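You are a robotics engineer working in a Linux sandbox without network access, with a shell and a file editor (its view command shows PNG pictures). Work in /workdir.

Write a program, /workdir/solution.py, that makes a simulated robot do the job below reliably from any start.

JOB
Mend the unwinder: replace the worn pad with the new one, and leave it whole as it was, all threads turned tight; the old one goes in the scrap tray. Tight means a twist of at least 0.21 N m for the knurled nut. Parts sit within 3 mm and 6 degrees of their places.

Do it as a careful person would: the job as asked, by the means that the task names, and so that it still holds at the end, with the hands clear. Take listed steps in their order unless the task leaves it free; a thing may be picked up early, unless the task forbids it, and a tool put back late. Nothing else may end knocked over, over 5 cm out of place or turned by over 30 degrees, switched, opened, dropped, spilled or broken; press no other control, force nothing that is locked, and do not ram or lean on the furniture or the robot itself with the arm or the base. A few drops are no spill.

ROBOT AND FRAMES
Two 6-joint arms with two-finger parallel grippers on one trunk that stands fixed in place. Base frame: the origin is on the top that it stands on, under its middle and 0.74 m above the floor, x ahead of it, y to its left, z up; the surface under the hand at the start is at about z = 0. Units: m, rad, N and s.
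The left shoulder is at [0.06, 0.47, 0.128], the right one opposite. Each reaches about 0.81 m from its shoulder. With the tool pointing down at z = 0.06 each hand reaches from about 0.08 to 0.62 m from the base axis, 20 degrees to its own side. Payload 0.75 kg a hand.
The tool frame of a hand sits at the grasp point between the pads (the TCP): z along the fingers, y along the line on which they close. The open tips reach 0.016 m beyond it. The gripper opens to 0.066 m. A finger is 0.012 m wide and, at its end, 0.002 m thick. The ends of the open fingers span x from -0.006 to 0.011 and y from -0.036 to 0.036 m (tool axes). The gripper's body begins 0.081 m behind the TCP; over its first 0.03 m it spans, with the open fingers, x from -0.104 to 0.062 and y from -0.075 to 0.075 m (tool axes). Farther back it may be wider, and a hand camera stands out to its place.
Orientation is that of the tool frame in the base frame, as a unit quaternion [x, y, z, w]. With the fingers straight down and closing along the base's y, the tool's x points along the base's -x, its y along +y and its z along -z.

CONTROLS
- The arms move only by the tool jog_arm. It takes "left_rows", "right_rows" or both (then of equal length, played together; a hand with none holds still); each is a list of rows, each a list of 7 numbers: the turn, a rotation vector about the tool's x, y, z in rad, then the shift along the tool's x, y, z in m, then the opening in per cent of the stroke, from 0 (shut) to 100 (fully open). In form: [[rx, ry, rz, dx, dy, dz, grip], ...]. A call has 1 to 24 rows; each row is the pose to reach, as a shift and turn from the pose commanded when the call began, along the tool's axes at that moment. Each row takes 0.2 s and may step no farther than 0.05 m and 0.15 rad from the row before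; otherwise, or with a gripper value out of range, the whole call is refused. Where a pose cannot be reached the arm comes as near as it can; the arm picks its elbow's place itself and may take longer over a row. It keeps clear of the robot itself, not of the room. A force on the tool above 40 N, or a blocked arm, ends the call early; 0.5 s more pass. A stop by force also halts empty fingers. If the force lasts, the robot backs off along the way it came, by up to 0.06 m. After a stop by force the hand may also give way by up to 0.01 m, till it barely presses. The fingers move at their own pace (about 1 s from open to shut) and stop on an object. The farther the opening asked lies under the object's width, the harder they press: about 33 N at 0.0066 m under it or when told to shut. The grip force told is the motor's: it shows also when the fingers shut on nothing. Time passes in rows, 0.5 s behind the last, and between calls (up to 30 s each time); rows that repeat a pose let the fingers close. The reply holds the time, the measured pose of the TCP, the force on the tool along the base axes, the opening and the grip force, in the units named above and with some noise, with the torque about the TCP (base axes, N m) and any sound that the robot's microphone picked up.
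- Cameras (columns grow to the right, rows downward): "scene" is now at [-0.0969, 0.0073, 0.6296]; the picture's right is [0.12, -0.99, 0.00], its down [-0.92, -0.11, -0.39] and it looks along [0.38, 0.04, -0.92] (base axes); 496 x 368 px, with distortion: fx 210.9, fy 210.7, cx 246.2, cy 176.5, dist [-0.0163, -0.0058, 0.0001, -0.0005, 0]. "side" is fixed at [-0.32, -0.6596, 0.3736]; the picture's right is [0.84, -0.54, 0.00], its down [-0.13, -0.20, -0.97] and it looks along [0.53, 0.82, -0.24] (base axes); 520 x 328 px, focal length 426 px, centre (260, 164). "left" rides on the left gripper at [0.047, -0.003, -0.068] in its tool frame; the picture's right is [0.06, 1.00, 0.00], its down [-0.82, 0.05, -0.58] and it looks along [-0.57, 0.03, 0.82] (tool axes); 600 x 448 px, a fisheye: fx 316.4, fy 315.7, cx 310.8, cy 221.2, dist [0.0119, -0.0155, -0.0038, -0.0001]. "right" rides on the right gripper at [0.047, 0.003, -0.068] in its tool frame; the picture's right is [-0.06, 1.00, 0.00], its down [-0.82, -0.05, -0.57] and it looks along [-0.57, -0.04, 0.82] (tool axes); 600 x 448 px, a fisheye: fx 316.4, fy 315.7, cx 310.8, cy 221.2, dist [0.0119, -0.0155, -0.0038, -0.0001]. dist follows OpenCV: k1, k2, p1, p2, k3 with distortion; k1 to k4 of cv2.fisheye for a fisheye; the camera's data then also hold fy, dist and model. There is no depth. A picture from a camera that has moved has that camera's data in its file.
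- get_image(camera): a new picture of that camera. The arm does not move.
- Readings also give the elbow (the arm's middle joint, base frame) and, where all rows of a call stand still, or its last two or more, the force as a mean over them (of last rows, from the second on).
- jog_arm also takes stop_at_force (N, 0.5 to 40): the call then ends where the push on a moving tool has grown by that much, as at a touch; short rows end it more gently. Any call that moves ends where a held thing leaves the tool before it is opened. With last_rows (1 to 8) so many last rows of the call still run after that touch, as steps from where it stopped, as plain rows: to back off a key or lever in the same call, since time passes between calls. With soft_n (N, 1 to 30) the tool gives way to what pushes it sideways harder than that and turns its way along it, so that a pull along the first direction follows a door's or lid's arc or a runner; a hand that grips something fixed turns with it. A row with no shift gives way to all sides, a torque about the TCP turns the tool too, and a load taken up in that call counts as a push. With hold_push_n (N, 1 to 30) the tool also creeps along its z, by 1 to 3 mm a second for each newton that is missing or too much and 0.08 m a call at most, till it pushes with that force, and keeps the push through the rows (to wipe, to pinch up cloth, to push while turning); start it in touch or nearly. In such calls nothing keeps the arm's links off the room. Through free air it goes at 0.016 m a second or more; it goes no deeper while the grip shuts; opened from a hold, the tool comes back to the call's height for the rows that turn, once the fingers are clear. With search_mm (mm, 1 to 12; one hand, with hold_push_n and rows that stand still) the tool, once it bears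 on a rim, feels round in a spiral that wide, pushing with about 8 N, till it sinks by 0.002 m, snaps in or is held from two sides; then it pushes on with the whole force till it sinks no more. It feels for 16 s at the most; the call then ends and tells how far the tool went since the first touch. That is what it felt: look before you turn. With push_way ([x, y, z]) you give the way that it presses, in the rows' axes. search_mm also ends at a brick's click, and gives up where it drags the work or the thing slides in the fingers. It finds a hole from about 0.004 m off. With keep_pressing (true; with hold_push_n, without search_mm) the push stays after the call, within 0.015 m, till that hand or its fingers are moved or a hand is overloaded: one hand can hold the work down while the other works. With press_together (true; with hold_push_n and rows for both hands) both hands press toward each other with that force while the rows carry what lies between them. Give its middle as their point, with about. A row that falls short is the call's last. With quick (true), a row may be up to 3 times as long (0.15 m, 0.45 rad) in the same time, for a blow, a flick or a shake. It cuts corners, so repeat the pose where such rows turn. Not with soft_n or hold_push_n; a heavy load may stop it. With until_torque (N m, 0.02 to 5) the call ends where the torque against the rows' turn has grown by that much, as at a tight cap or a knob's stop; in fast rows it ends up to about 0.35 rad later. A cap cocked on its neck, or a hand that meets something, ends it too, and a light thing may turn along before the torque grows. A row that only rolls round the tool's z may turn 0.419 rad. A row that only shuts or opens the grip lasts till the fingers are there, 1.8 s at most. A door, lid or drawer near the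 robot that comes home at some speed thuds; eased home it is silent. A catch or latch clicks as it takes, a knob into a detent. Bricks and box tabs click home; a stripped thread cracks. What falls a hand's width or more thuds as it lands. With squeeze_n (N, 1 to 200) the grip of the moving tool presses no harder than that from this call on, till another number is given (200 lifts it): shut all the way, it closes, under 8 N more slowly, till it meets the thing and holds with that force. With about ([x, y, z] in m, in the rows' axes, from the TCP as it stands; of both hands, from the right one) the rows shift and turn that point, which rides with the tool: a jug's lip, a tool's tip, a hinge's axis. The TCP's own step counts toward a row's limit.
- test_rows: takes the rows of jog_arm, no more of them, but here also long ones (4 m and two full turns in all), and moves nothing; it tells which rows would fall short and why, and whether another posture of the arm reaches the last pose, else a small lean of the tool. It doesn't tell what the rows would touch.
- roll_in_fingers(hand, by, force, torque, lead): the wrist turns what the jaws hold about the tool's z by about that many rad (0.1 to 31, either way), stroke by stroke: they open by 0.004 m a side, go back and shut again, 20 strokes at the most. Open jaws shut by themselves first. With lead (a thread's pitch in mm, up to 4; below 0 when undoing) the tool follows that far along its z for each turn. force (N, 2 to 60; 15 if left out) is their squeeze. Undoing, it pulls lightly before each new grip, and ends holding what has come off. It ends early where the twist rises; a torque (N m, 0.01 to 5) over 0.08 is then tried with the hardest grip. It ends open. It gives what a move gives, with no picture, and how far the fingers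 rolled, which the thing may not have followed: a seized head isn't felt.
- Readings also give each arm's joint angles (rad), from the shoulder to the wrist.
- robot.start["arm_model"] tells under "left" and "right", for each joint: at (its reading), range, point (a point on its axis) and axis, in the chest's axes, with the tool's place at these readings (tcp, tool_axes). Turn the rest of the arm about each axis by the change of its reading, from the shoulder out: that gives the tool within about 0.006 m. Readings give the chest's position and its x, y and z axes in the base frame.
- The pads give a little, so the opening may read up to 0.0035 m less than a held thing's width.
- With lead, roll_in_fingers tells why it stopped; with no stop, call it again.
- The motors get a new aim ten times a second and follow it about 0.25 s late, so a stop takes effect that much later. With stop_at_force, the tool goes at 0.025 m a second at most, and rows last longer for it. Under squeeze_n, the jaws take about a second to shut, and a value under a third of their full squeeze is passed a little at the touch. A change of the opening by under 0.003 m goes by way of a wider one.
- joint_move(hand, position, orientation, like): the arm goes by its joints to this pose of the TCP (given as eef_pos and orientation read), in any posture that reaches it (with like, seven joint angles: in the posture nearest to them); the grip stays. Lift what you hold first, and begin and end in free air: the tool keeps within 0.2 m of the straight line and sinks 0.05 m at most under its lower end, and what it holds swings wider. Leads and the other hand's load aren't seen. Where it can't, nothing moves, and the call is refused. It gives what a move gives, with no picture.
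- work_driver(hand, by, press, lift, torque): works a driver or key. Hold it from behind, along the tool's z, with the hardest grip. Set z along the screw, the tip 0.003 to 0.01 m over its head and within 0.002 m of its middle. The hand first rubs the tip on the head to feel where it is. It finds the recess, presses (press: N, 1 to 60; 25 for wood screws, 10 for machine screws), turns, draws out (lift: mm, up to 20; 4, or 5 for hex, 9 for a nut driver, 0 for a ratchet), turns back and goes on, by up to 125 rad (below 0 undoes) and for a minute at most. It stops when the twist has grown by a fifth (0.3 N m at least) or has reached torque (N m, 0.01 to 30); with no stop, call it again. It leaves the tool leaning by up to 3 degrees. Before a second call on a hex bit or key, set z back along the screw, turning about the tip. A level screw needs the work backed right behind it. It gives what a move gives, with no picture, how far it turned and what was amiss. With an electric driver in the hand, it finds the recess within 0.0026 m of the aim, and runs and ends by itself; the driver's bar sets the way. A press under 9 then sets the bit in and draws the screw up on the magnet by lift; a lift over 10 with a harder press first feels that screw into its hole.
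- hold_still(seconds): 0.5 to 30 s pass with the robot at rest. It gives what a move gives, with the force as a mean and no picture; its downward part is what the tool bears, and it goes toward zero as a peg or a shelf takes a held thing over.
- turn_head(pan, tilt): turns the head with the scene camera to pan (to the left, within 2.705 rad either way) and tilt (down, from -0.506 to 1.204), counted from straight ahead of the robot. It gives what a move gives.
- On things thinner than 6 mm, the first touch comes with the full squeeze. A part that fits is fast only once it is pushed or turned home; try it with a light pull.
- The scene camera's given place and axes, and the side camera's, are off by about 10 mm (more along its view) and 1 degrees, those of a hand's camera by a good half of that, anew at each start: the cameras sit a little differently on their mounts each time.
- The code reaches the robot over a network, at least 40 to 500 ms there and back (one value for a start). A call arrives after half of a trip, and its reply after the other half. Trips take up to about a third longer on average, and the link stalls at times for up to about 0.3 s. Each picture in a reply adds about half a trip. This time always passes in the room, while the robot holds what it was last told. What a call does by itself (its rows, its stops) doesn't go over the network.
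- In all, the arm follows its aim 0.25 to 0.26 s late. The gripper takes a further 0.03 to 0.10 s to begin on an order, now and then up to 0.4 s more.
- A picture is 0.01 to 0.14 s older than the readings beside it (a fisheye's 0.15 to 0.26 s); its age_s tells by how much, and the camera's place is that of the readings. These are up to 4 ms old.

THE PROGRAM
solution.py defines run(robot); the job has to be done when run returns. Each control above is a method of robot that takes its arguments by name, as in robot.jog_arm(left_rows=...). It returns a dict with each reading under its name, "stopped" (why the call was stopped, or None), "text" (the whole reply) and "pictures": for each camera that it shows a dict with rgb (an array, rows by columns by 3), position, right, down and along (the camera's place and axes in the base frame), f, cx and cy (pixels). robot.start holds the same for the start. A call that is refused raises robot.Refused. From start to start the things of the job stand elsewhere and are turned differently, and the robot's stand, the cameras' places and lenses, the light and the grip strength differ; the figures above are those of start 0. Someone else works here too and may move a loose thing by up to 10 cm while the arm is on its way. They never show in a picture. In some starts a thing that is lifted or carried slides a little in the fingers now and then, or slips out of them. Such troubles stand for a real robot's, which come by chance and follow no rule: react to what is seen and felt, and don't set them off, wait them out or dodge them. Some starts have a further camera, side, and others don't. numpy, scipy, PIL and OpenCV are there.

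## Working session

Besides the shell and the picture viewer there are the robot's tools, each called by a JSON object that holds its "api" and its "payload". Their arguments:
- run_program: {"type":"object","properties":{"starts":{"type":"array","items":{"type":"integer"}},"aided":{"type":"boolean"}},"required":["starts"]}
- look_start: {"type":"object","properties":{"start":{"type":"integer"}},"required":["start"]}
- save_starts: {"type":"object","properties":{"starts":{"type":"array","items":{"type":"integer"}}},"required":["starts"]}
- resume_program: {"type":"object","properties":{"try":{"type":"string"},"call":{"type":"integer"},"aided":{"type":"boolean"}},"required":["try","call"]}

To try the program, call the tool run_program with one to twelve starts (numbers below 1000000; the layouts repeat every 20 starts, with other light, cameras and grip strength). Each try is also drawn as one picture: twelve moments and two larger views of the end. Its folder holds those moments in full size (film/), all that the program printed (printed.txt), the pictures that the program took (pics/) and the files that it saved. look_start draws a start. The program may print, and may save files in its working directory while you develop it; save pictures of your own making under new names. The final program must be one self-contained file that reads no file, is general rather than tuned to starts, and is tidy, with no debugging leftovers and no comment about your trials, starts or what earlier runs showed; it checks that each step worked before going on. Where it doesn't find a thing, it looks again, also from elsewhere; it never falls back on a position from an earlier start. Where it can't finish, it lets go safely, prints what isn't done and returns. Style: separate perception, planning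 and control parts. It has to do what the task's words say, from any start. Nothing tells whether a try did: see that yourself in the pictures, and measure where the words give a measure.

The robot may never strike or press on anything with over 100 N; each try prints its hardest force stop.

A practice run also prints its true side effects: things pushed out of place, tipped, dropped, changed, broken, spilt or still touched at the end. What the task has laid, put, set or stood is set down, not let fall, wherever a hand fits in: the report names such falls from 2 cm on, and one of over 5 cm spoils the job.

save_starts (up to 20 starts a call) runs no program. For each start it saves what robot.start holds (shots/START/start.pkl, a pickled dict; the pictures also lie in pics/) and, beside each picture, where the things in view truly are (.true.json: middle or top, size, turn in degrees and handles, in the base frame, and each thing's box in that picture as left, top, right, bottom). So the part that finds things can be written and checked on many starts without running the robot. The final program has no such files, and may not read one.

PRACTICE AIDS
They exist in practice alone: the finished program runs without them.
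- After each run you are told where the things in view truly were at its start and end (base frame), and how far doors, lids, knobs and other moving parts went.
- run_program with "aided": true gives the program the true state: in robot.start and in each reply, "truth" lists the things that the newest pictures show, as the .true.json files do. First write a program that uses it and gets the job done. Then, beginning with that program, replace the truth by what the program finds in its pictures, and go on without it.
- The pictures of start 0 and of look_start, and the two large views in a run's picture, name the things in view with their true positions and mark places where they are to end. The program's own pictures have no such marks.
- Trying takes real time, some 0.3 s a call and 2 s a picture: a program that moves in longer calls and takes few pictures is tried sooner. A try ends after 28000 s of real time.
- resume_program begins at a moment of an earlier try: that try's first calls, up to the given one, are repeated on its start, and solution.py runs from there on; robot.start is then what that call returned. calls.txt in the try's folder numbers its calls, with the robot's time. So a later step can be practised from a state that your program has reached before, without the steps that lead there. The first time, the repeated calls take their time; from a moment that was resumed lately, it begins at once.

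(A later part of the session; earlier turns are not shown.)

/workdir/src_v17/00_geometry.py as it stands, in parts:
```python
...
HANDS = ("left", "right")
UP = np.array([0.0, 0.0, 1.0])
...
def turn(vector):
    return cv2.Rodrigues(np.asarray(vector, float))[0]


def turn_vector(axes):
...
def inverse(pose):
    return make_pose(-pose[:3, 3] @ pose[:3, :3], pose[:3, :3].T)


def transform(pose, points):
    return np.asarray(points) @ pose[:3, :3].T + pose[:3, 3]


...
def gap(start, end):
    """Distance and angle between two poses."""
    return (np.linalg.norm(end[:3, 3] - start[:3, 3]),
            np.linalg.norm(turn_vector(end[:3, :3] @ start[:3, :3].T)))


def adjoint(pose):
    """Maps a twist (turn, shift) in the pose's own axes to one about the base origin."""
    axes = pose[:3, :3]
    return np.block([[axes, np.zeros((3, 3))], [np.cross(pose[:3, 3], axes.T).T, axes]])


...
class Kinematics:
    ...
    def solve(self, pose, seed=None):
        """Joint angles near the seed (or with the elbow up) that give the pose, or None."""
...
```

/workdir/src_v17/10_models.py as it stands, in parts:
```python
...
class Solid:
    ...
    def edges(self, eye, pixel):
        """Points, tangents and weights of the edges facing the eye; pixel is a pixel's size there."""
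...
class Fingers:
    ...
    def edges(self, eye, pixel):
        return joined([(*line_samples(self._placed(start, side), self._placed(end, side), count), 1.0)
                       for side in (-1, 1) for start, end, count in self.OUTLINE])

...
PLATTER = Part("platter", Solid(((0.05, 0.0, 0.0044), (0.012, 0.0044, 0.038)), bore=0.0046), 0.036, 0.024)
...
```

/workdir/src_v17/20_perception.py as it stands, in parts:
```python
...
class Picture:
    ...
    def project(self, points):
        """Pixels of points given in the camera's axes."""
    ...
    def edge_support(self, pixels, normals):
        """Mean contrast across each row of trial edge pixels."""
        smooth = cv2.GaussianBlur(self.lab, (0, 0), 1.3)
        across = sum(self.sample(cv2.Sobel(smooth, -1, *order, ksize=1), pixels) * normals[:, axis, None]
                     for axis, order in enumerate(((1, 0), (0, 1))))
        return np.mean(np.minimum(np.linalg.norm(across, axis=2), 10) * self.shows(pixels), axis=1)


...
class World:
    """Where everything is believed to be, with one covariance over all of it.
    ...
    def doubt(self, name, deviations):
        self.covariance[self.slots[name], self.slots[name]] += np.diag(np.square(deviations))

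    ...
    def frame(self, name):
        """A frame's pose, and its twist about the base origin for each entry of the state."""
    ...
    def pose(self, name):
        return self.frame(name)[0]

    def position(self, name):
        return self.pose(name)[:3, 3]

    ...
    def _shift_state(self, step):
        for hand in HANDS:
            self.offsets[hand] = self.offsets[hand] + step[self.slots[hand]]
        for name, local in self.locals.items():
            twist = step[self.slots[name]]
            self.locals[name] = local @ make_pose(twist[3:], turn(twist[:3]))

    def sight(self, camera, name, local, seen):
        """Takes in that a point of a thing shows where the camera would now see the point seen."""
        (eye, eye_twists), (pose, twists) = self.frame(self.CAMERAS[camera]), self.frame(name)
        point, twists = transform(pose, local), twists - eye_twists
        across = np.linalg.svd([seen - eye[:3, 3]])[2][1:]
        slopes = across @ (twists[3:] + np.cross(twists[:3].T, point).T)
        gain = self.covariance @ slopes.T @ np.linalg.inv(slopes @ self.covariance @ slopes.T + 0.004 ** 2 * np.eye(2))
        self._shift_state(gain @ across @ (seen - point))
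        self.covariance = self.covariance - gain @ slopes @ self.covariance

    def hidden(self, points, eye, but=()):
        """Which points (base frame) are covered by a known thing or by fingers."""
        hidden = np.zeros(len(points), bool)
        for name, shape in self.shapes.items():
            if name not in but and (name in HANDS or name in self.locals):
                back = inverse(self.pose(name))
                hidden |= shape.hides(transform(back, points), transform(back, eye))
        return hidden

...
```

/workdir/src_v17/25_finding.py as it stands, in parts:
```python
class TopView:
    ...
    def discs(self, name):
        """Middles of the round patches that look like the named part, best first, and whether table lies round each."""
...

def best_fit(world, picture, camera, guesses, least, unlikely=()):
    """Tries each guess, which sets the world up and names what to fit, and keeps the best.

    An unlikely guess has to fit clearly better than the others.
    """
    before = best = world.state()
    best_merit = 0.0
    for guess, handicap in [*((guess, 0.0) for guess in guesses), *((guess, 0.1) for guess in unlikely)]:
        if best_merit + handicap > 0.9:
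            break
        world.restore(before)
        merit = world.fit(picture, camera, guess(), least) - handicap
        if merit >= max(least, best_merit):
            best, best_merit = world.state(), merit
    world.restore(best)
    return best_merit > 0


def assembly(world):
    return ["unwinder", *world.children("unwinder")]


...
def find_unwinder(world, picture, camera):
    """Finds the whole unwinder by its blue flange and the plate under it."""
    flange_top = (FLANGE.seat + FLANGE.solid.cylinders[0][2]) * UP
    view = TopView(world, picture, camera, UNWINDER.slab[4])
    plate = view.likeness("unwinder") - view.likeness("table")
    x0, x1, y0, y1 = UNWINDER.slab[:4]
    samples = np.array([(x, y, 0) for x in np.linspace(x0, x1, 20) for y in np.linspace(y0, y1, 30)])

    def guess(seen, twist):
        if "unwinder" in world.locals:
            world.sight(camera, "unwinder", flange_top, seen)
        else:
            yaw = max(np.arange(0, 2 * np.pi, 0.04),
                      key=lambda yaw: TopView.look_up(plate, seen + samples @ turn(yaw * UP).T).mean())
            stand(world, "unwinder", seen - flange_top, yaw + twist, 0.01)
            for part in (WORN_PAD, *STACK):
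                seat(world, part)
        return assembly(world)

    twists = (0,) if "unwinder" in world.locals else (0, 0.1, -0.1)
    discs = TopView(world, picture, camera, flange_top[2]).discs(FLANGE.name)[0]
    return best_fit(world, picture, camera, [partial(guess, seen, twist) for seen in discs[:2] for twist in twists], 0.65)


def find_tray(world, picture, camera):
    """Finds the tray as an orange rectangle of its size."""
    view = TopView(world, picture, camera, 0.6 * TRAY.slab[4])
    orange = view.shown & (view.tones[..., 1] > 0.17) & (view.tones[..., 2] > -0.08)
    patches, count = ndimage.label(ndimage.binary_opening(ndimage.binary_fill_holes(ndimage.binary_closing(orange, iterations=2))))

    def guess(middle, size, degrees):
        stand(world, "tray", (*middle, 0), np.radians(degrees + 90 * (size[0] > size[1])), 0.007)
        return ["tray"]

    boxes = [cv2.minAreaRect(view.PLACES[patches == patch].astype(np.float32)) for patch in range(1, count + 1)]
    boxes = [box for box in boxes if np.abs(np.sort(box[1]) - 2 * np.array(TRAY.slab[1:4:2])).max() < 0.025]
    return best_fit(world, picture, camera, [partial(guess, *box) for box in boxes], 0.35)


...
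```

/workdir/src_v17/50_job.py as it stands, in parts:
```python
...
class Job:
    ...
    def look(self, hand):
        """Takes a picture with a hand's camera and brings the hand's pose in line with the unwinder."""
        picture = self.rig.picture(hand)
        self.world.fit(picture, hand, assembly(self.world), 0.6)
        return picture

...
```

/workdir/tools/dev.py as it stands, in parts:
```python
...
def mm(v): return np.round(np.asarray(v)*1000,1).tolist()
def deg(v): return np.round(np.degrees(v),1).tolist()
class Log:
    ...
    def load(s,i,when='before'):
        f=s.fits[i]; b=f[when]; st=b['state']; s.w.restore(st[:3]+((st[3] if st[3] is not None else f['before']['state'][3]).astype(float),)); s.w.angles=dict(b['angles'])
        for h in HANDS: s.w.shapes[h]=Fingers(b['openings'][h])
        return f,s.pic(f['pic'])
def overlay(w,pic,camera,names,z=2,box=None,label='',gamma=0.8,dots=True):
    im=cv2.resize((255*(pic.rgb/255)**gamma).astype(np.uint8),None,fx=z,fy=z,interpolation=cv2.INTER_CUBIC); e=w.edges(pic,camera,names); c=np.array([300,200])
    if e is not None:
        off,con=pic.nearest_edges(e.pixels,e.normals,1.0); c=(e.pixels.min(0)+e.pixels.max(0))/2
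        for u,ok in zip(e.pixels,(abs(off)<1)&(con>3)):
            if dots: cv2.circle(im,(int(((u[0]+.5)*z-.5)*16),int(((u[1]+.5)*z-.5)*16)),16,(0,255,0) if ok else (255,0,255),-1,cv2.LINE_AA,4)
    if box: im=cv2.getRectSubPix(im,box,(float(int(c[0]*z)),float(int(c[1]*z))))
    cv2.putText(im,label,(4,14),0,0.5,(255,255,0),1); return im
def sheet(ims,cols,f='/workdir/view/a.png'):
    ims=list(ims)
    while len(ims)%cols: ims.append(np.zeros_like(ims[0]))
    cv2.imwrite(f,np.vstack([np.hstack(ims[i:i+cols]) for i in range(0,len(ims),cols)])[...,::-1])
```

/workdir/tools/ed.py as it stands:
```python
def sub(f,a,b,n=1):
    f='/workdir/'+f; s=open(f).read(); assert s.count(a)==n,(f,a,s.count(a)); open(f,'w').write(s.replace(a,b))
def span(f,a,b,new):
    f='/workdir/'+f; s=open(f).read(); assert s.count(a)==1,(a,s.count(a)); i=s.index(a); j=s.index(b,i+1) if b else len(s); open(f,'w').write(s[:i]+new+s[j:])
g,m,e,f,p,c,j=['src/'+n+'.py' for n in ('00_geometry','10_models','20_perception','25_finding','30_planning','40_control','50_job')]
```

View /workdir/view/a.png

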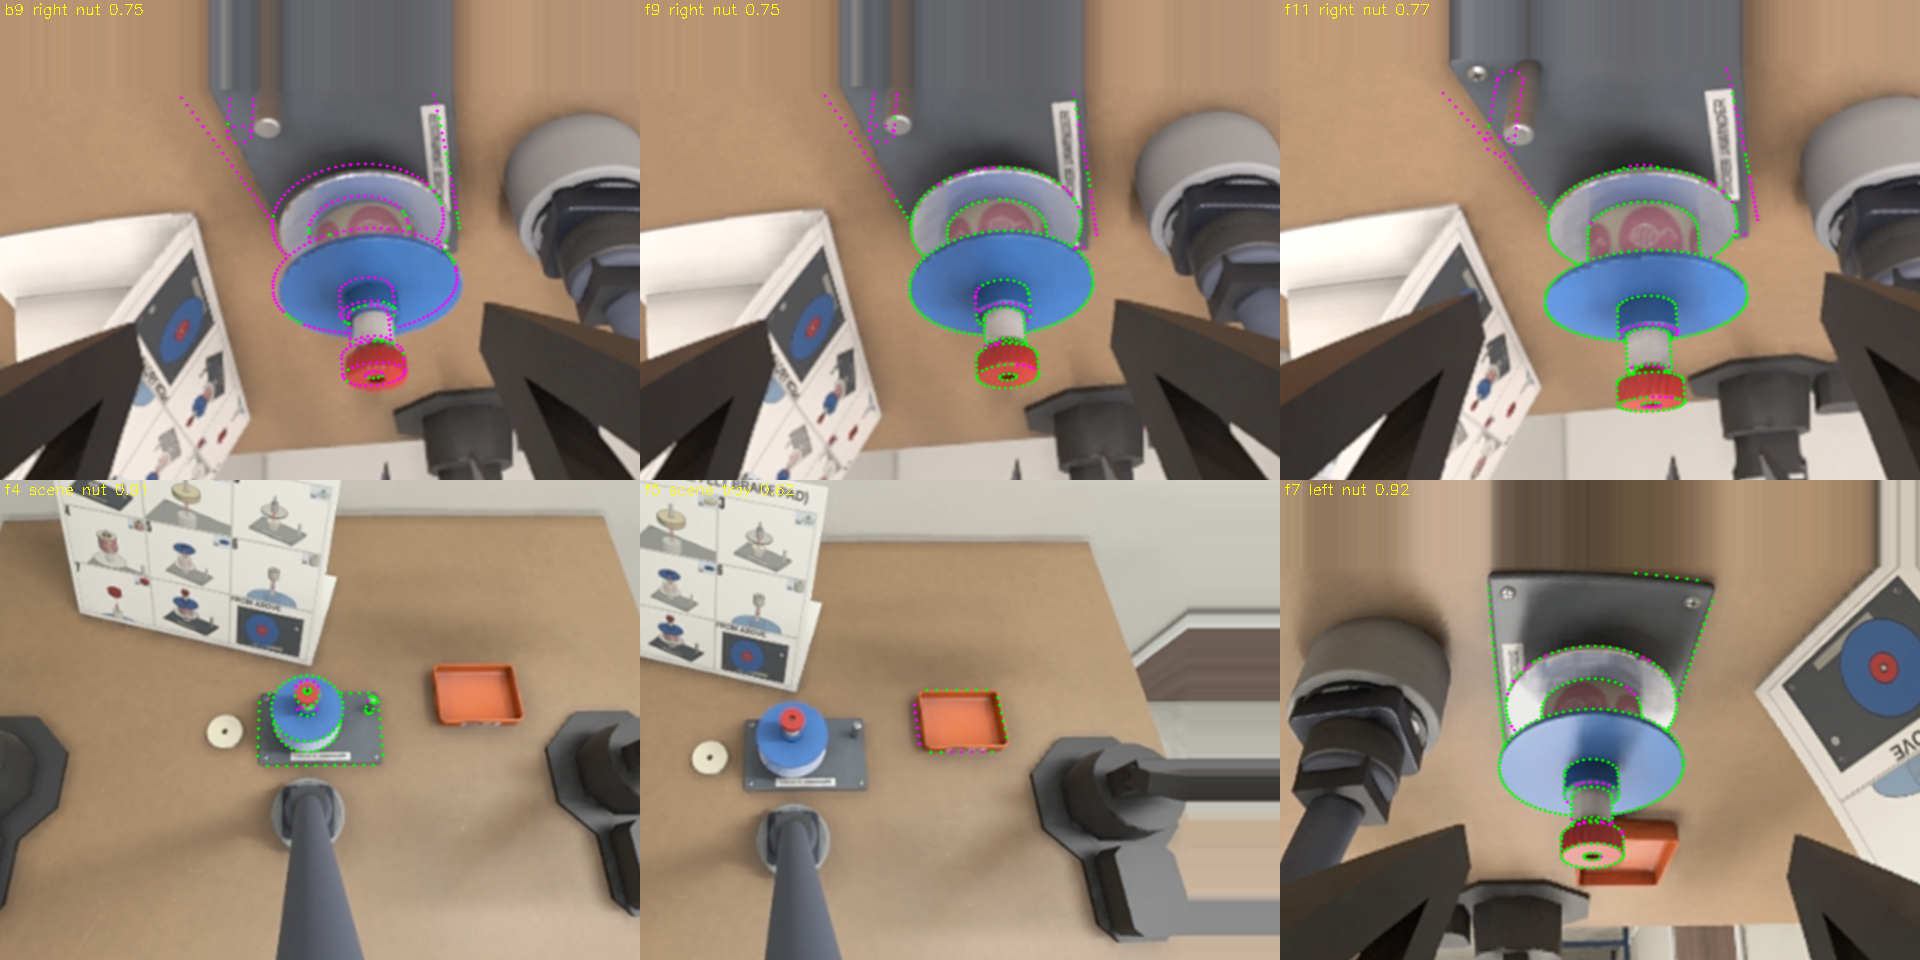

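```bash
cd /workdir && python3 - <<'E'
import sys; sys.path.insert(0,'tools')
from ed import *
span(e,"    def sight(self, camera, name, local, seen):","    def hidden(",'''    def sight(self, camera, name, local, seen, twist):
        """Takes in that a point of a thing shows where the camera would now see the point seen.

        The thing is supposed to show twisted about the vertical by that much more than believed.
        """
        (eye, eye_twists), (pose, twists) = self.frame(self.CAMERAS[camera]), self.frame(name)
        point, twists, lever = transform(pose, local), twists - eye_twists, 0.2
        across = np.linalg.svd([seen - eye[:3, 3]])[2][1:]
        slopes = np.vstack([across @ (twists[3:] + np.cross(twists[:3].T, point).T), lever * twists[2]])
        gain = self.covariance @ slopes.T @ np.linalg.inv(slopes @ self.covariance @ slopes.T + 0.004 ** 2 * np.eye(3))
        self._shift_state(gain @ np.r_[across @ (seen - point), lever * twist])
        self.covariance = self.covariance - gain @ slopes @ self.covariance

''')
sub(f,'world.sight(camera, "unwinder", flange_top, seen)','world.sight(camera, "unwinder", flange_top, seen, twist)')
sub(f,'''    twists = (0,) if "unwinder" in world.locals else (0, 0.1, -0.1)
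''','')
sub(f,'for seen in discs[:2] for twist in twists], 0.65)','for seen in discs[:2] for twist in TWISTS], 0.65)')
sub(f,'''def best_fit(''','''TWISTS = (0, 0.05, -0.05, 0.1, -0.1, 0.15, -0.15)  # the round stack fits at any of them; only the plate tells


def best_fit(''')
sub(f,'''def find_tray(''','''def find_assembly(world, picture, hand):
    """Brings a hand's pose in line with the unwinder; where that fits badly, the pose is doubted anew."""
    def anew(twist):
        world.doubt(hand, np.full(6, 0.03))
        world.sight(hand, "unwinder", PLATTER.seat * UP, world.position("unwinder") + PLATTER.seat * UP, twist)
        return assembly(world)

    return best_fit(world, picture, hand, [partial(assembly, world)], 0.6, [partial(anew, twist) for twist in TWISTS[:5]])


def find_tray(''')
sub(j,'self.world.fit(picture, hand, assembly(self.world), 0.6)','find_assembly(self.world, picture, hand)')
E
cat > tools/relook.py <<'E'
# relook.py runs... : replays the logged looks with find_assembly
import sys; sys.path.insert(0,'/workdir/tools')
from dev import *
from multiprocessing import Pool
def one(run):
    L=Log(run); out=[]; n=0; shares=[]; seen=set()
    for i,f in enumerate(L.fits):
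        if f['camera'] in HANDS and f['names'][0]=='unwinder' and i>14 and f['pic'] not in seen:
            seen.add(f['pic']); n+=1; shares.append(f['share'])
            if f['share']>0.8: continue
            f,pic=L.load(i); w=L.w; h=f['camera']; log=[]
            fit0=World.fit
            def fit(s,*a):
                sh=fit0(s,*a); log.append((sh,inverse(s.pose('unwinder'))@s.pose(h))); return sh
            World.fit=fit; ok=find_assembly(w,pic,h); World.fit=fit0
            P=inverse(w.pose('unwinder'))@w.pose(h); d,a=gap(log[0][1],P)
            if d>1e-6 or not ok: out.append(f"  f{i} {h} n{len(f['names'])} ok {ok} {[round(l[0],2) for l in log]} jump {mm(d)} {deg(a)}")
    return f"{run}: {n} looks, shares q {np.round(np.percentile(shares,[0,5,25,50]),2)} under .8: {np.sum(np.less(shares,.8))}\n"+'\n'.join(out[:14])
with Pool(4) as p:
    for r in p.imap(one,sys.argv[1:]): print(r)
E
nproc; ls -d runs/*/log.pkl | wc -l; time OMP_NUM_THREADS=1 python3 tools/relook.py 023_start107 $(cd runs; ls -d 018_* 021_*) | sed 's/np.float64//g'
```

```text
2
56
023_start107: 129 looks, shares q [0.29 0.37 0.58 0.75] under .8: 88
  f121 right n3 ok False [(0.59), (0.6), (0.6), (0.58), (0.52), (0.37)] jump 0.0 0.0
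  f140 right n2 ok False [(0.34), (0.33), (0.3), (0.3), (0.23), (0.23)] jump 0.0 0.0
  f155 right n2 ok False [(0.31), (0.3), (0.22), (0.38), (0.19), (0.38)] jump 0.0 0.0
  f156 right n2 ok False [(0.47), (0.46), (0.48), (0.25), (0.21), (0.22)] jump 0.0 0.0
  f157 right n2 ok False [(0.59), (0.55), (0.57), (0.57), (0.15), (0.21)] jump 0.0 0.0
  f163 right n2 ok False [(0.29), (0.33), (0.21), (0.37), (0.19), (0.38)] jump 0.0 0.0
  f164 right n2 ok False [(0.53), (0.53), (0.53), (0.34), (0.14), (0.19)] jump 0.0 0.0
  f165 right n2 ok False [(0.58), (0.58), (0.56), (0.58), (0.57), (0.19)] jump 0.0 0.0
  f171 right n2 ok False [(0.31), (0.36), (0.22), (0.38), (0.2), (0.37)] jump 0.0 0.0
  f172 right n2 ok False [(0.49), (0.47), (0.28), (0.37), (0.13), (0.18)] jump 0.0 0.0
  f173 right n2 ok False [(0.56), (0.55), (0.56), (0.55), (0.12), (0.2)] jump 0.0 0.0
  f179 right n2 ok False [(0.32), (0.32), (0.31), (0.44), (0.22), (0.43)] jump 0.0 0.0
  f180 right n2 ok False [(0.53), (0.52), (0.31), (0.4), (0.08), (0.17)] jump 0.0 0.0
  f181 right n2 ok False [(0.58), (0.58), (0.57), (0.58), (0.12), (0.21)] jump 0.0 0.0
018_start11: 111 looks, shares q [0.43 0.69 0.78 0.86] under .8: 34
  f221 left n2 ok False [(0.43), (0.43), (0.47), (0.6), (0.48), (0.64)] jump 0.0 0.0
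018_start16: 119 looks, shares q [0.44 0.73 0.79 0.84] under .8: 32
  f278 left n2 ok True [(0.44), (0.46), (0.46), (0.77), (0.41), (0.72)] jump 4.8 2.7
  f334 left n2 ok True [(0.78), (0.78), (0.88), (0.9), (0.58), (0.59)] jump 4.4 2.1
018_start4: 122 looks, shares q [0.   0.   0.85 0.89] under .8: 20
  f77 left n4 ok False [0.0, 0.0, 0.0, 0.0, 0.0, 0.0] jump 0.0 0.0
  f115 left n2 ok False [0.0, 0.0, 0.0, 0.0, 0.0, 0.0] jump 0.0 0.0
  f181 left n2 ok False [0.0, 0.0, 0.0, 0.0, 0.0, 0.0] jump 0.0 0.0
  f185 left n2 ok False [0.0, 0.0, 0.0, 0.0, 0.0, 0.0] jump 0.0 0.0
  f189 left n2 ok False [0.0, 0.0, 0.0, 0.0, 0.0, 0.0] jump 0.0 0.0
  f193 left n2 ok True [0.0, 0.0, 0.0, (0.9)] jump 10.7 2.0
  f197 left n2 ok False [0.0, 0.0, 0.0, 0.0, 0.0, 0.0] jump 0.0 0.0
  f205 left n2 ok False [0.0, 0.0, 0.0, 0.0, 0.0, 0.0] jump 0.0 0.0
  f209 left n2 ok False [0.0, 0.0, 0.0, 0.0, 0.0, 0.0] jump 0.0 0.0
  f263 left n4 ok False [0.0, 0.0, 0.0, 0.0, 0.0, 0.0] jump 0.0 0.0
  f277 left n4 ok False [0.0, 0.0, 0.0, 0.0, 0.0, 0.0] jump 0.0 0.0
  f291 left n4 ok False [0.0, 0.0, 0.0, 0.0, 0.0, 0.0] jump 0.0 0.0
  f305 left n4 ok False [0.0, 0.0, 0.0, 0.0, 0.0, 0.0] jump 0.0 0.0
018_start5: 111 looks, shares q [0.   0.   0.77 0.82] under .8: 43
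  f78 left n4 ok False [0.0, 0.0, 0.0, 0.0, 0.0, 0.0] jump 0.0 0.0
  f117 left n2 ok False [0.0, 0.0, 0.0, 0.0, 0.0, 0.0] jump 0.0 0.0
  f129 right n2 ok False [(0.57), (0.57), (0.58), (0.57), (0.17), (0.2)] jump 0.0 0.0
  f143 right n2 ok False [(0.55), (0.56), (0.53), (0.53), (0.21), (0.34)] jump 0.0 0.0
  f213 left n2 ok False [0.0, 0.0, 0.0, 0.0, 0.0, 0.0] jump 0.0 0.0
  f227 left n2 ok False [0.0, 0.0, 0.0, 0.0, 0.0, 0.0] jump 0.0 0.0
  f241 left n2 ok False [0.0, 0.0, 0.0, 0.0, 0.0, 0.0] jump 0.0 0.0
  f245 left n2 ok False [0.0, 0.0, 0.0, 0.0, 0.0, 0.0] jump 0.0 0.0
  f259 left n2 ok True [(0.7), (0.8), (0.66), (0.6), (0.52), (0.53)] jump 0.2 0.5
  f325 left n4 ok False [0.0, 0.0, 0.0, 0.0, 0.0, 0.0] jump 0.0 0.0
  f339 left n4 ok False [0.0, 0.0, 0.0, 0.0, 0.0, 0.0] jump 0.0 0.0
  f353 left n4 ok False [0.0, 0.0, 0.0, 0.0, 0.0, 0.0] jump 0.0 0.0
  f367 left n4 ok False [0.0, 0.0, 0.0, 0.0, 0.0, 0.0] jump 0.0 0.0
  f381 left n4 ok False [(0.54), 0.0, 0.0, 0.0, 0.0, 0.0] jump 0.0 0.0
021_start0: 19 looks, shares q [0.69 0.77 0.82 0.89] under .8: 3

021_start12: 52 looks, shares q [0.   0.63 0.79 0.83] under .8: 16
  f103 left n4 ok False [0.0, 0.0, 0.0, 0.0, 0.0, 0.0] jump 0.0 0.0
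  f186 left n2 ok False [0.0, 0.0, 0.0, 0.0, 0.0, 0.0] jump 0.0 0.0
021_start2: 19 looks, shares q [0.79 0.79 0.85 0.88] under .8: 2

021_start3: 15 looks, shares q [0.74 0.76 0.79 0.83] under .8: 5

021_start6: 17 looks, shares q [0.81 0.82 0.83 0.88] under .8: 0

021_start9: 39 looks, shares q [0.47 0.6  0.81 0.85] under .8: 9
  f140 left n4 ok True [(0.47), (0.47), (0.56), (0.93)] jump 3.8 2.2
  f259 left n2 ok False [(0.5), (0.37), (0.55), (0.32), (0.58), (0.39)] jump 0.0 0.0
real	1m58.685s
user	3m29.497s
sys	0m12.086s
```

```bash
cd /workdir && cat > /tmp/t.py <<'E'
import sys; sys.path.insert(0,'/workdir/tools')
from dev import *
L=Log('023_start107'); w=L.w; ims=[]
for i,tws in ((9,(0,.05,-.05,.1,-.1,.15)),(140,(0,.05,-.05,.1,-.1,.15))):
  for tw in tws:
    f,pic=L.load(i); h=f['camera']; P0=inverse(w.pose('unwinder'))@w.pose(h)
    w.doubt(h,np.full(6,.03)); w.sight(h,'unwinder',PLATTER.seat*UP,w.position('unwinder')+PLATTER.seat*UP,tw)
    P1=inverse(w.pose('unwinder'))@w.pose(h)
    sh=w.fit(pic,h,f['names'],0.01); P=inverse(w.pose('unwinder'))@w.pose(h)
    print(i,tw,round(sh,2),deg(turn_vector(P1[:3,:3]@P0[:3,:3].T)),deg(turn_vector(P[:3,:3]@P0[:3,:3].T)),mm(P[:3,3]-P0[:3,3]),deg(w.offsets[h]))
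    ims.append(overlay(w,pic,h,f['names'],1.2,(480,400),f'{i} {tw} {sh:.2f}'))
sheet(ims,4)
print(L.L['pics'][7]['f'],L.L['pics'][7]['dist'],L.L['pics'][7]['cx'],L.L['pics'][7]['cy'])
E
python3 /tmp/t.py
```

```text
9 0 0.76 [0.0, 0.0, 0.0] [-1.4, -1.2, 0.3] [0.4, -0.5, 1.4] [-2.4, 0.9, -0.5, -2.0, 2.4, 1.2]
9 0.05 0.76 [0.6, 2.5, -2.6] [-1.4, -1.1, -0.7] [-2.4, -0.2, 1.4] [-2.1, 1.0, -0.5, -2.9, 2.4, 2.7]
9 -0.05 0.77 [-0.6, -2.5, 2.6] [-1.5, -1.4, 2.2] [5.5, -1.0, 1.5] [-3.2, 0.9, -0.5, -0.3, 2.4, -1.8]
9 0.1 0.77 [1.2, 5.0, -5.1] [-1.4, -1.0, -2.3] [-6.7, 0.7, 1.2] [-1.5, 1.1, -0.6, -4.4, 2.4, 5.3]
9 -0.1 0.89 [-1.2, -5.0, 5.1] [-1.6, -1.6, 4.9] [12.6, -1.4, 2.0] [-4.3, 0.9, -0.7, 2.2, 2.6, -6.1]
9 0.15 0.77 [1.9, 7.5, -7.7] [-1.4, -0.9, -3.3] [-9.5, 1.0, 1.3] [-1.1, 1.2, -0.7, -5.3, 2.5, 6.7]
140 0 0.33 [0.0, 0.0, 0.0] [0.1, 0.5, -0.3] [-0.5, -1.2, 0.9] [-1.9, 2.2, -1.6, -2.3, 2.3, 2.3]
140 0.05 0.3 [0.5, 2.1, -2.0] [0.0, 0.8, -0.7] [-1.1, -0.9, 1.3] [-1.8, 2.2, -1.7, -2.5, 2.6, 3.1]
140 -0.05 0.3 [-0.5, -2.1, 2.0] [-0.4, -0.5, 0.7] [-0.2, -1.6, 1.5] [-1.8, 2.1, -1.7, -2.7, 2.8, 1.3]
140 0.1 0.23 [1.1, 4.1, -3.9] [0.7, 3.4, -3.0] [-0.9, 0.1, 0.7] [-2.2, 2.5, -1.8, -0.9, 2.4, 4.8]
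140 -0.1 0.23 [-1.1, -4.1, 3.9] [-0.8, -2.6, 3.0] [-2.6, -2.1, 2.6] [-1.0, 1.7, -1.6, -3.9, 3.0, -0.1]
140 0.15 0.19 [1.6, 6.2, -5.9] [1.3, 5.6, -5.0] [-1.3, -1.8, 2.1] [-2.6, 1.9, -1.7, 0.6, 2.8, 6.2]
316.4 [ 0.0119 -0.0155 -0.0038 -0.0001] 310.8 221.2
```

View /workdir/view/a.png

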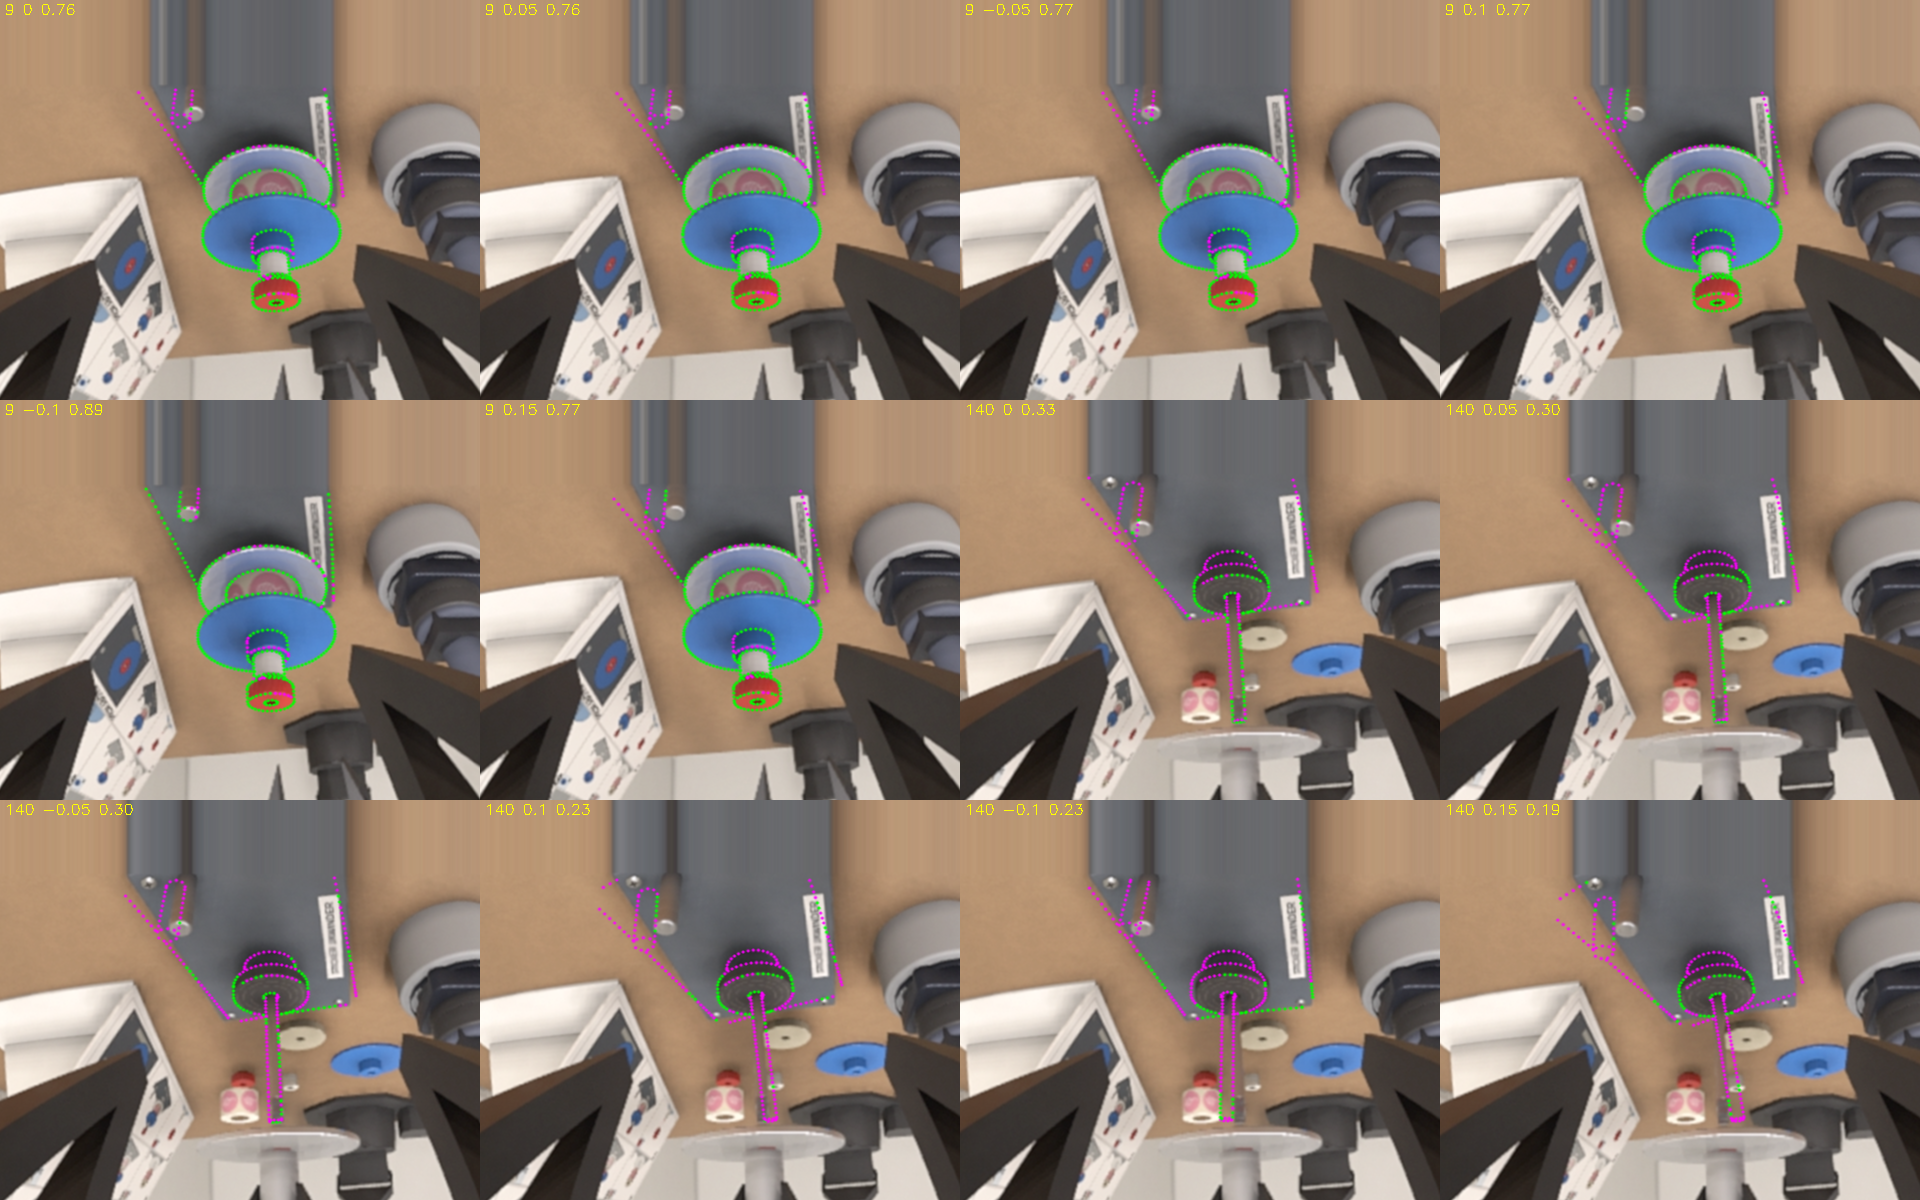

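```bash
cd /workdir && cp src_v17/20_perception.py src/ && python3 - <<'E'
import sys; sys.path.insert(0,'tools')
from ed import *
sub(e,"    def hidden(",'''    def swing(self, camera, name, angle):
        """Supposes, in the likeliest way, that the camera stands that much farther round a thing's z axis."""
        pose, twists = self.frame(name)
        slopes = self.frame(self.CAMERAS[camera])[1] - twists
        wanted = angle * adjoint(pose)[:, 2]
        self._shift_state(self.covariance @ slopes.T @ np.linalg.solve(slopes @ self.covariance @ slopes.T, wanted))

    def hidden(''')
sub(f,'''            world.sight(camera, "unwinder", flange_top, seen, twist)
''','''            world.sight(camera, "unwinder", flange_top, seen)
            world.swing(camera, "unwinder", twist)
''')
sub(f,'''        world.doubt(hand, np.full(6, 0.03))
        world.sight(hand, "unwinder", PLATTER.seat * UP, world.position("unwinder") + PLATTER.seat * UP, twist)
''','''        world.doubt(hand, np.full(6, 0.012))
        world.swing(hand, "unwinder", twist)
''')
E
cat > /tmp/t.py <<'E'
import sys; sys.path.insert(0,'/workdir/tools')
from dev import *
import time
for run,ids in (('023_start107',(9,11,140,155,156,157,182,238,264)),('018_start16',(278,334)),('018_start11',(221,)),('021_start9',(140,259)),('018_start5',(129,143,259))):
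 L=Log(run); w=L.w
 for i in ids:
  for db in (0.012,0.025):
   out=[]; t=time.time()
   for tw in np.arange(-.15,.151,.025):
    f,pic=L.load(i); h=f['camera']; P0=inverse(w.pose('unwinder'))@w.pose(h)
    w.doubt(h,np.full(6,db)); w.swing(h,'unwinder',tw)
    sh=w.fit(pic,h,f['names'],0.01); P=inverse(w.pose('unwinder'))@w.pose(h)
    out.append(f"{sh:.2f}/{deg(turn_vector(P[:3,:3]@P0[:3,:3].T))[2]:+.0f}")
   print(run[-5:],i,db,' '.join(out),round((time.time()-t)/13,2))
E
python3 /tmp/t.py
```

```text
rt107 9 0.012 0.74/-8 0.73/-6 0.77/-5 0.76/-3 0.76/-2 0.76/-0 0.76/+0 0.76/+3 0.90/+5 0.90/+6 0.90/+6 0.89/+6 0.87/+7 0.16
rt107 9 0.025 0.72/-8 0.73/-6 0.77/-5 0.77/-3 0.77/-2 0.77/-0 0.76/+0 0.78/+3 0.90/+5 0.90/+6 0.90/+6 0.89/+6 0.88/+7 0.19
rt107 11 0.012 0.75/-8 0.75/-7 0.75/-5 0.78/-4 0.76/-2 0.76/-1 0.77/+0 0.75/+2 0.87/+5 0.90/+5 0.90/+6 0.89/+6 0.81/+8 0.15
rt107 11 0.025 0.75/-8 0.75/-7 0.76/-5 0.78/-4 0.76/-3 0.76/-1 0.77/+0 0.75/+2 0.89/+5 0.89/+5 0.89/+6 0.89/+6 0.82/+8 0.23
rt107 140 0.012 0.33/-9 0.33/-7 0.34/-6 0.36/-4 0.36/-3 0.33/-2 0.35/-0 0.35/+1 0.38/+3 0.53/+5 0.62/+6 0.56/+6 0.39/+8 0.1
rt107 140 0.025 0.32/-9 0.32/-7 0.31/-6 0.35/-4 0.36/-3 0.34/-2 0.32/-0 0.34/+1 0.40/+4 0.54/+5 0.64/+6 0.56/+6 0.39/+8 0.13
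rt107 155 0.012 0.29/-9 0.29/-7 0.25/-6 0.31/-5 0.28/-3 0.25/-1 0.30/+0 0.34/+2 0.39/+3 0.63/+5 0.65/+6 0.59/+6 0.44/+8 0.22
rt107 155 0.025 0.23/-8 0.25/-7 0.25/-5 0.26/-4 0.11/-2 0.16/+0 0.24/+2 0.33/+2 0.65/+4 0.68/+5 0.67/+6 0.65/+6 0.51/+8 0.38
rt107 156 0.012 0.46/-8 0.47/-7 0.47/-6 0.25/-4 0.24/-3 0.24/-2 0.20/-0 0.48/+1 0.50/+3 0.64/+5 0.67/+6 0.60/+6 0.53/+8 0.43
rt107 156 0.025 0.47/-9 0.47/-7 0.47/-6 0.48/-5 0.19/-4 0.48/-2 0.11/-1 0.19/+1 0.13/+0 0.21/+5 0.22/+5 0.20/+6 0.20/+8 0.47
rt107 157 0.012 0.56/-8 0.33/-7 0.56/-6 0.55/-4 0.55/-3 0.56/-2 0.59/-0 0.59/+1 0.60/+3 0.74/+5 0.75/+6 0.71/+6 0.63/+8 0.3
rt107 157 0.025 0.56/-9 0.56/-7 0.19/-7 0.20/-5 0.16/-4 0.20/-2 0.15/-2 0.17/-0 0.10/+4 0.20/+4 0.18/+5 0.74/+6 0.63/+8 0.41
rt107 182 0.012 0.07/-8 0.09/-6 0.10/-4 0.16/-3 0.21/-1 0.27/+0 0.34/+2 0.37/+2 0.37/+3 0.59/+4 0.64/+6 0.66/+6 0.48/+7 0.2
rt107 182 0.025 0.10/-6 0.11/-4 0.16/-3 0.14/-1 0.17/-0 0.17/+2 0.16/+4 0.33/+3 0.45/+3 0.60/+5 0.64/+6 0.66/+6 0.51/+6 0.25
rt107 238 0.012 0.40/-8 0.40/-6 0.39/-5 0.44/-4 0.44/-3 0.41/-1 0.44/+0 0.45/+2 0.44/+4 0.60/+5 0.75/+6 0.72/+6 0.53/+8 0.12
rt107 238 0.025 0.40/-8 0.39/-7 0.39/-5 0.45/-4 0.46/-3 0.43/-1 0.44/+0 0.44/+2 0.46/+4 0.62/+5 0.75/+6 0.73/+6 0.56/+8 0.29
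rt107 264 0.012 0.48/-8 0.48/-7 0.49/-5 0.53/-4 0.49/-3 0.51/-1 0.51/+0 0.51/+1 0.54/+4 0.69/+5 0.79/+6 0.76/+6 0.56/+8 0.2
rt107 264 0.025 0.48/-8 0.49/-7 0.48/-5 0.52/-4 0.49/-3 0.50/-1 0.51/-0 0.53/+1 0.55/+4 0.69/+5 0.79/+6 0.77/+6 0.62/+7 0.2
art16 278 0.012 0.38/-9 0.40/-8 0.45/-6 0.43/-4 0.48/-3 0.56/-1 0.46/-0 0.60/+2 0.81/+3 0.75/+3 0.52/+5 0.57/+6 0.52/+8 0.11
art16 278 0.025 0.45/-9 0.40/-8 0.44/-6 0.61/-4 0.54/-3 0.63/-1 0.50/+1 0.81/+2 0.81/+3 0.81/+3 0.75/+4 0.47/+6 0.57/+8 0.15
art16 334 0.012 0.38/-8 0.43/-7 0.30/-6 0.54/-4 0.65/-2 0.76/-1 0.74/+0 0.88/+2 0.62/+3 0.58/+4 0.30/+5 0.39/+7 0.46/+8 0.1
art16 334 0.025 0.29/-8 0.48/-7 0.48/-5 0.55/-5 0.79/-2 0.87/-1 0.81/-0 0.83/+2 0.88/+2 0.74/+3 0.38/+6 0.38/+7 0.39/+9 0.16
art11 221 0.012 0.20/-8 0.52/-8 0.48/-6 0.54/-4 0.47/-2 0.50/-1 0.45/+0 0.64/+2 0.58/+3 0.58/+4 0.50/+6 0.33/+8 0.40/+9 0.11
art11 221 0.025 0.17/-8 0.23/-7 0.37/-5 0.47/-3 0.48/-2 0.50/-1 0.47/-0 0.55/+1 0.57/+3 0.65/+4 0.29/+6 0.62/+7 0.53/+9 0.14
tart9 140 0.012 0.35/-8 0.57/-7 0.55/-5 0.55/-4 0.62/-3 0.57/-1 0.53/+0 1.00/+2 0.92/+3 0.69/+4 0.17/+6 0.15/+7 0.57/+8 0.12
tart9 140 0.025 0.50/-8 0.57/-7 0.59/-5 0.55/-4 0.62/-3 0.57/-1 0.35/-0 0.23/+1 0.43/+3 0.69/+4 0.23/+3 0.18/+4 0.22/+6 0.12
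tart9 259 0.012 0.60/-9 0.64/-8 0.68/-6 0.52/-4 0.64/-3 0.64/-1 0.55/+0 0.55/+2 0.32/+3 0.40/+5 0.41/+6 0.41/+7 0.44/+9 0.07
tart9 259 0.025 0.60/-9 0.54/-7 0.61/-5 0.52/-4 0.59/-3 0.64/-1 0.55/+0 0.55/+2 0.30/+3 0.35/+4 0.41/+5 0.41/+7 0.45/+8 0.13
tart5 129 0.012 0.23/-8 0.25/-7 0.27/-6 0.27/-4 0.33/-2 0.46/-1 0.57/+0 0.48/+1 0.32/+2 0.26/+4 0.25/+5 0.26/+7 0.24/+8 0.14
tart5 129 0.025 0.21/-8 0.23/-6 0.25/-5 0.27/-4 0.31/-2 0.49/-1 0.57/+0 0.50/+1 0.33/+2 0.30/+4 0.24/+5 0.24/+6 0.21/+8 0.23
tart5 143 0.012 0.24/-8 0.26/-7 0.26/-6 0.29/-4 0.32/-3 0.51/-1 0.56/-0 0.53/+1 0.36/+2 0.27/+4 0.26/+6 0.25/+7 0.24/+8 0.28
tart5 143 0.025 0.25/-9 0.25/-7 0.27/-6 0.29/-4 0.39/-2 0.53/-1 0.56/-0 0.54/+0 0.46/+1 0.28/+4 0.27/+6 0.20/+7 0.25/+8 0.65
tart5 259 0.012 0.47/-8 0.51/-6 0.51/-5 0.50/-4 0.56/-3 0.68/-1 0.79/-0 0.53/+1 0.54/+3 0.47/+3 0.57/+5 0.52/+8 0.52/+8 0.45
tart5 259 0.025 0.43/-6 0.41/-6 0.49/-4 0.50/-4 0.59/-1 0.82/-1 0.52/-0 0.56/+0 0.54/+3 0.49/+4 0.42/+5 0.42/+7 0.49/+8 0.53
```

```bash
cd /workdir && cat > /tmp/t2.py <<'E'
import sys; sys.path.insert(0,'/workdir/tools')
from dev import *
from multiprocessing import Pool
def seek(w,pic,cam):
    e=w.edges(pic,cam,['unwinder'])
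    if e is None: return 0,0,0,0
    T=inverse(w.pose(w.CAMERAS[cam]))@w.pose('unwinder'); loc=transform(inverse(T),e.points)
    plate=np.linalg.norm(loc[:,:2],axis=1)>0.03
    if plate.sum()<5: return 0,int(plate.sum()),0,0
    A=np.linspace(-.16,.16,65)
    s=pic.edge_support(np.array([pic.project(transform(T,loc[plate]@turn(a*UP))) for a in A]),e.normals[plate])
    return A[s.argmax()],int(plate.sum()),s.max(),s[32]
def one(run):
    L=Log(run); out=[]; seen=set(); w=L.w; n=0
    for i,f in enumerate(L.fits):
        if f['camera'] in HANDS and f['names'][0]=='unwinder' and f['pic'] not in seen:
            seen.add(f['pic']); n+=1
            if f['share']>0.85 or f['share']==0: continue
            f,pic=L.load(i); h=f['camera']; P0=inverse(w.pose('unwinder'))@w.pose(h)
            w.doubt(h,np.full(6,.012)); C=w.covariance.copy()
            s1=w.fit(pic,h,f['names'],0.2); w.covariance=C
            a,k,best,zero=seek(w,pic,h)
            w.swing(h,'unwinder',a); s2=w.fit(pic,h,f['names'],0.01)
            P=inverse(w.pose('unwinder'))@w.pose(h)
            if abs(a)>0.011 or s2>f['share']+.06 or f['share']<.6: out.append(f"  f{i} {h[0]} n{len(f['names'])} was {f['share']:.2f} rough {s1:.2f} swing {deg(a)} k {k} sup {best:.1f}/{zero:.1f} -> {s2:.2f} yaw {deg(turn_vector(P[:3,:3]@P0[:3,:3].T))[2]}")
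    return f"{run}: {n} looks, {len(out)}\n"+'\n'.join(out[::max(1,len(out)//22)])
with Pool(2) as p:
    for r in p.imap(one,sys.argv[1:]): print(r)
E
time OMP_NUM_THREADS=1 python3 /tmp/t2.py 023_start107 $(cd runs; ls -d 018_* 021_*)
```

```text
023_start107: 136 looks, 76
  f9 r n7 was 0.75 rough 0.76 swing 4.9 k 68 sup 7.8/4.1 -> 0.91 yaw 5.6
  f17 r n7 was 0.75 rough 0.74 swing 5.4 k 81 sup 7.2/3.4 -> 0.86 yaw 5.3
  f23 r n7 was 0.75 rough 0.76 swing 5.4 k 81 sup 7.7/3.6 -> 0.88 yaw 5.4
  f41 r n6 was 0.73 rough 0.74 swing 5.4 k 81 sup 7.3/3.3 -> 0.87 yaw 5.5
  f101 r n4 was 0.64 rough 0.65 swing 5.7 k 81 sup 7.5/3.5 -> 0.81 yaw 5.7
  f155 r n2 was 0.31 rough 0.30 swing 3.7 k 46 sup 6.0/4.7 -> 0.59 yaw 4.6
  f163 r n2 was 0.29 rough 0.17 swing 1.4 k 44 sup 5.2/4.9 -> 0.35 yaw 1.6
  f171 r n2 was 0.31 rough 0.33 swing 4.3 k 44 sup 6.7/4.0 -> 0.71 yaw 5.2
  f179 r n2 was 0.32 rough 0.31 swing 2.3 k 41 sup 4.8/4.5 -> 0.39 yaw 2.9
  f182 r n1 was 0.31 rough 0.34 swing 0.0 k 43 sup 8.1/8.1 -> 0.35 yaw 2.3
  f246 r n1 was 0.45 rough 0.46 swing 6.0 k 118 sup 7.7/4.5 -> 0.78 yaw 5.8
  f258 r n1 was 0.41 rough 0.40 swing 5.7 k 118 sup 7.5/4.3 -> 0.76 yaw 5.5
  f283 r n2 was 0.44 rough 0.43 swing 5.7 k 114 sup 7.6/4.1 -> 0.71 yaw 5.7
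  f325 r n2 was 0.42 rough 0.42 swing 5.7 k 114 sup 7.6/4.2 -> 0.72 yaw 5.5
  f367 r n2 was 0.38 rough 0.39 swing 5.4 k 91 sup 6.4/3.4 -> 0.74 yaw 5.2
  f381 r n3 was 0.56 rough 0.56 swing 6.0 k 90 sup 7.3/3.7 -> 0.82 yaw 5.6
  f391 r n4 was 0.61 rough 0.58 swing 5.4 k 90 sup 7.3/3.9 -> 0.77 yaw 5.5
  f450 r n4 was 0.65 rough 0.66 swing 5.7 k 90 sup 7.1/3.6 -> 0.82 yaw 5.5
  f492 r n4 was 0.61 rough 0.60 swing 5.7 k 90 sup 7.0/3.5 -> 0.84 yaw 5.4
  f523 r n5 was 0.73 rough 0.74 swing 5.7 k 90 sup 7.4/3.7 -> 0.86 yaw 5.5
  f543 r n6 was 0.73 rough 0.73 swing 5.7 k 90 sup 6.6/3.3 -> 0.87 yaw 5.4
  f570 r n6 was 0.74 rough 0.73 swing 5.7 k 90 sup 7.1/3.5 -> 0.88 yaw 5.4
  f590 r n7 was 0.76 rough 0.76 swing 5.7 k 90 sup 7.0/3.5 -> 0.88 yaw 5.4
  f596 r n7 was 0.75 rough 0.75 swing 5.7 k 90 sup 7.1/3.5 -> 0.87 yaw 5.5
  f602 r n7 was 0.74 rough 0.74 swing 5.7 k 90 sup 7.4/3.8 -> 0.88 yaw 5.5
  f608 r n7 was 0.75 rough 0.75 swing 5.7 k 90 sup 7.1/3.6 -> 0.87 yaw 5.5
018_start11: 118 looks, 2
  f9 r n7 was 0.84 rough 0.84 swing 2.9 k 48 sup 7.5/5.5 -> 0.93 yaw 6.6
  f221 l n2 was 0.43 rough 0.45 swing 0.3 k 21 sup 5.8/5.8 -> 0.50 yaw -0.0
018_start16: 123 looks, 4
  f82 l n4 was 0.80 rough 0.80 swing 1.1 k 20 sup 9.7/9.7 -> 0.80 yaw 0.9
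  f278 l n2 was 0.44 rough 0.46 swing -0.9 k 26 sup 7.5/7.4 -> 0.43 yaw -1.3
  f334 l n2 was 0.78 rough 0.74 swing -0.6 k 27 sup 8.1/8.0 -> 0.85 yaw -0.6
  f443 l n4 was 0.78 rough 0.83 swing -0.6 k 23 sup 9.8/9.7 -> 0.87 yaw -0.4
018_start4: 130 looks, 0

018_start5: 118 looks, 4
  f129 r n2 was 0.57 rough 0.57 swing 0.0 k 114 sup 8.0/8.0 -> 0.57 yaw 0.0
  f143 r n2 was 0.55 rough 0.56 swing 0.0 k 52 sup 7.9/7.9 -> 0.55 yaw -0.1
  f259 l n2 was 0.70 rough 0.79 swing 0.0 k 68 sup 9.0/9.0 -> 0.81 yaw -0.6
  f381 l n4 was 0.54 rough 0.00 swing 0.0 k 6 sup 6.5/6.5 -> 0.00 yaw 0.0
021_start0: 26 looks, 0

021_start12: 60 looks, 2
  f245 r n2 was 0.63 rough 0.63 swing 0.9 k 59 sup 8.9/8.7 -> 0.63 yaw 0.4
  f248 r n1 was 0.75 rough 0.76 swing 0.9 k 53 sup 8.7/8.4 -> 0.75 yaw 0.7
021_start2: 22 looks, 0

021_start3: 21 looks, 0

021_start6: 21 looks, 0

021_start9: 42 looks, 2
  f140 l n4 was 0.47 rough 0.53 swing 0.6 k 19 sup 6.8/6.7 -> 0.53 yaw 0.8
  f259 l n2 was 0.50 rough 0.55 swing 0.3 k 20 sup 7.3/7.3 -> 0.55 yaw 0.6
real	1m20.055s
user	2m23.080s
sys	0m6.951s
```

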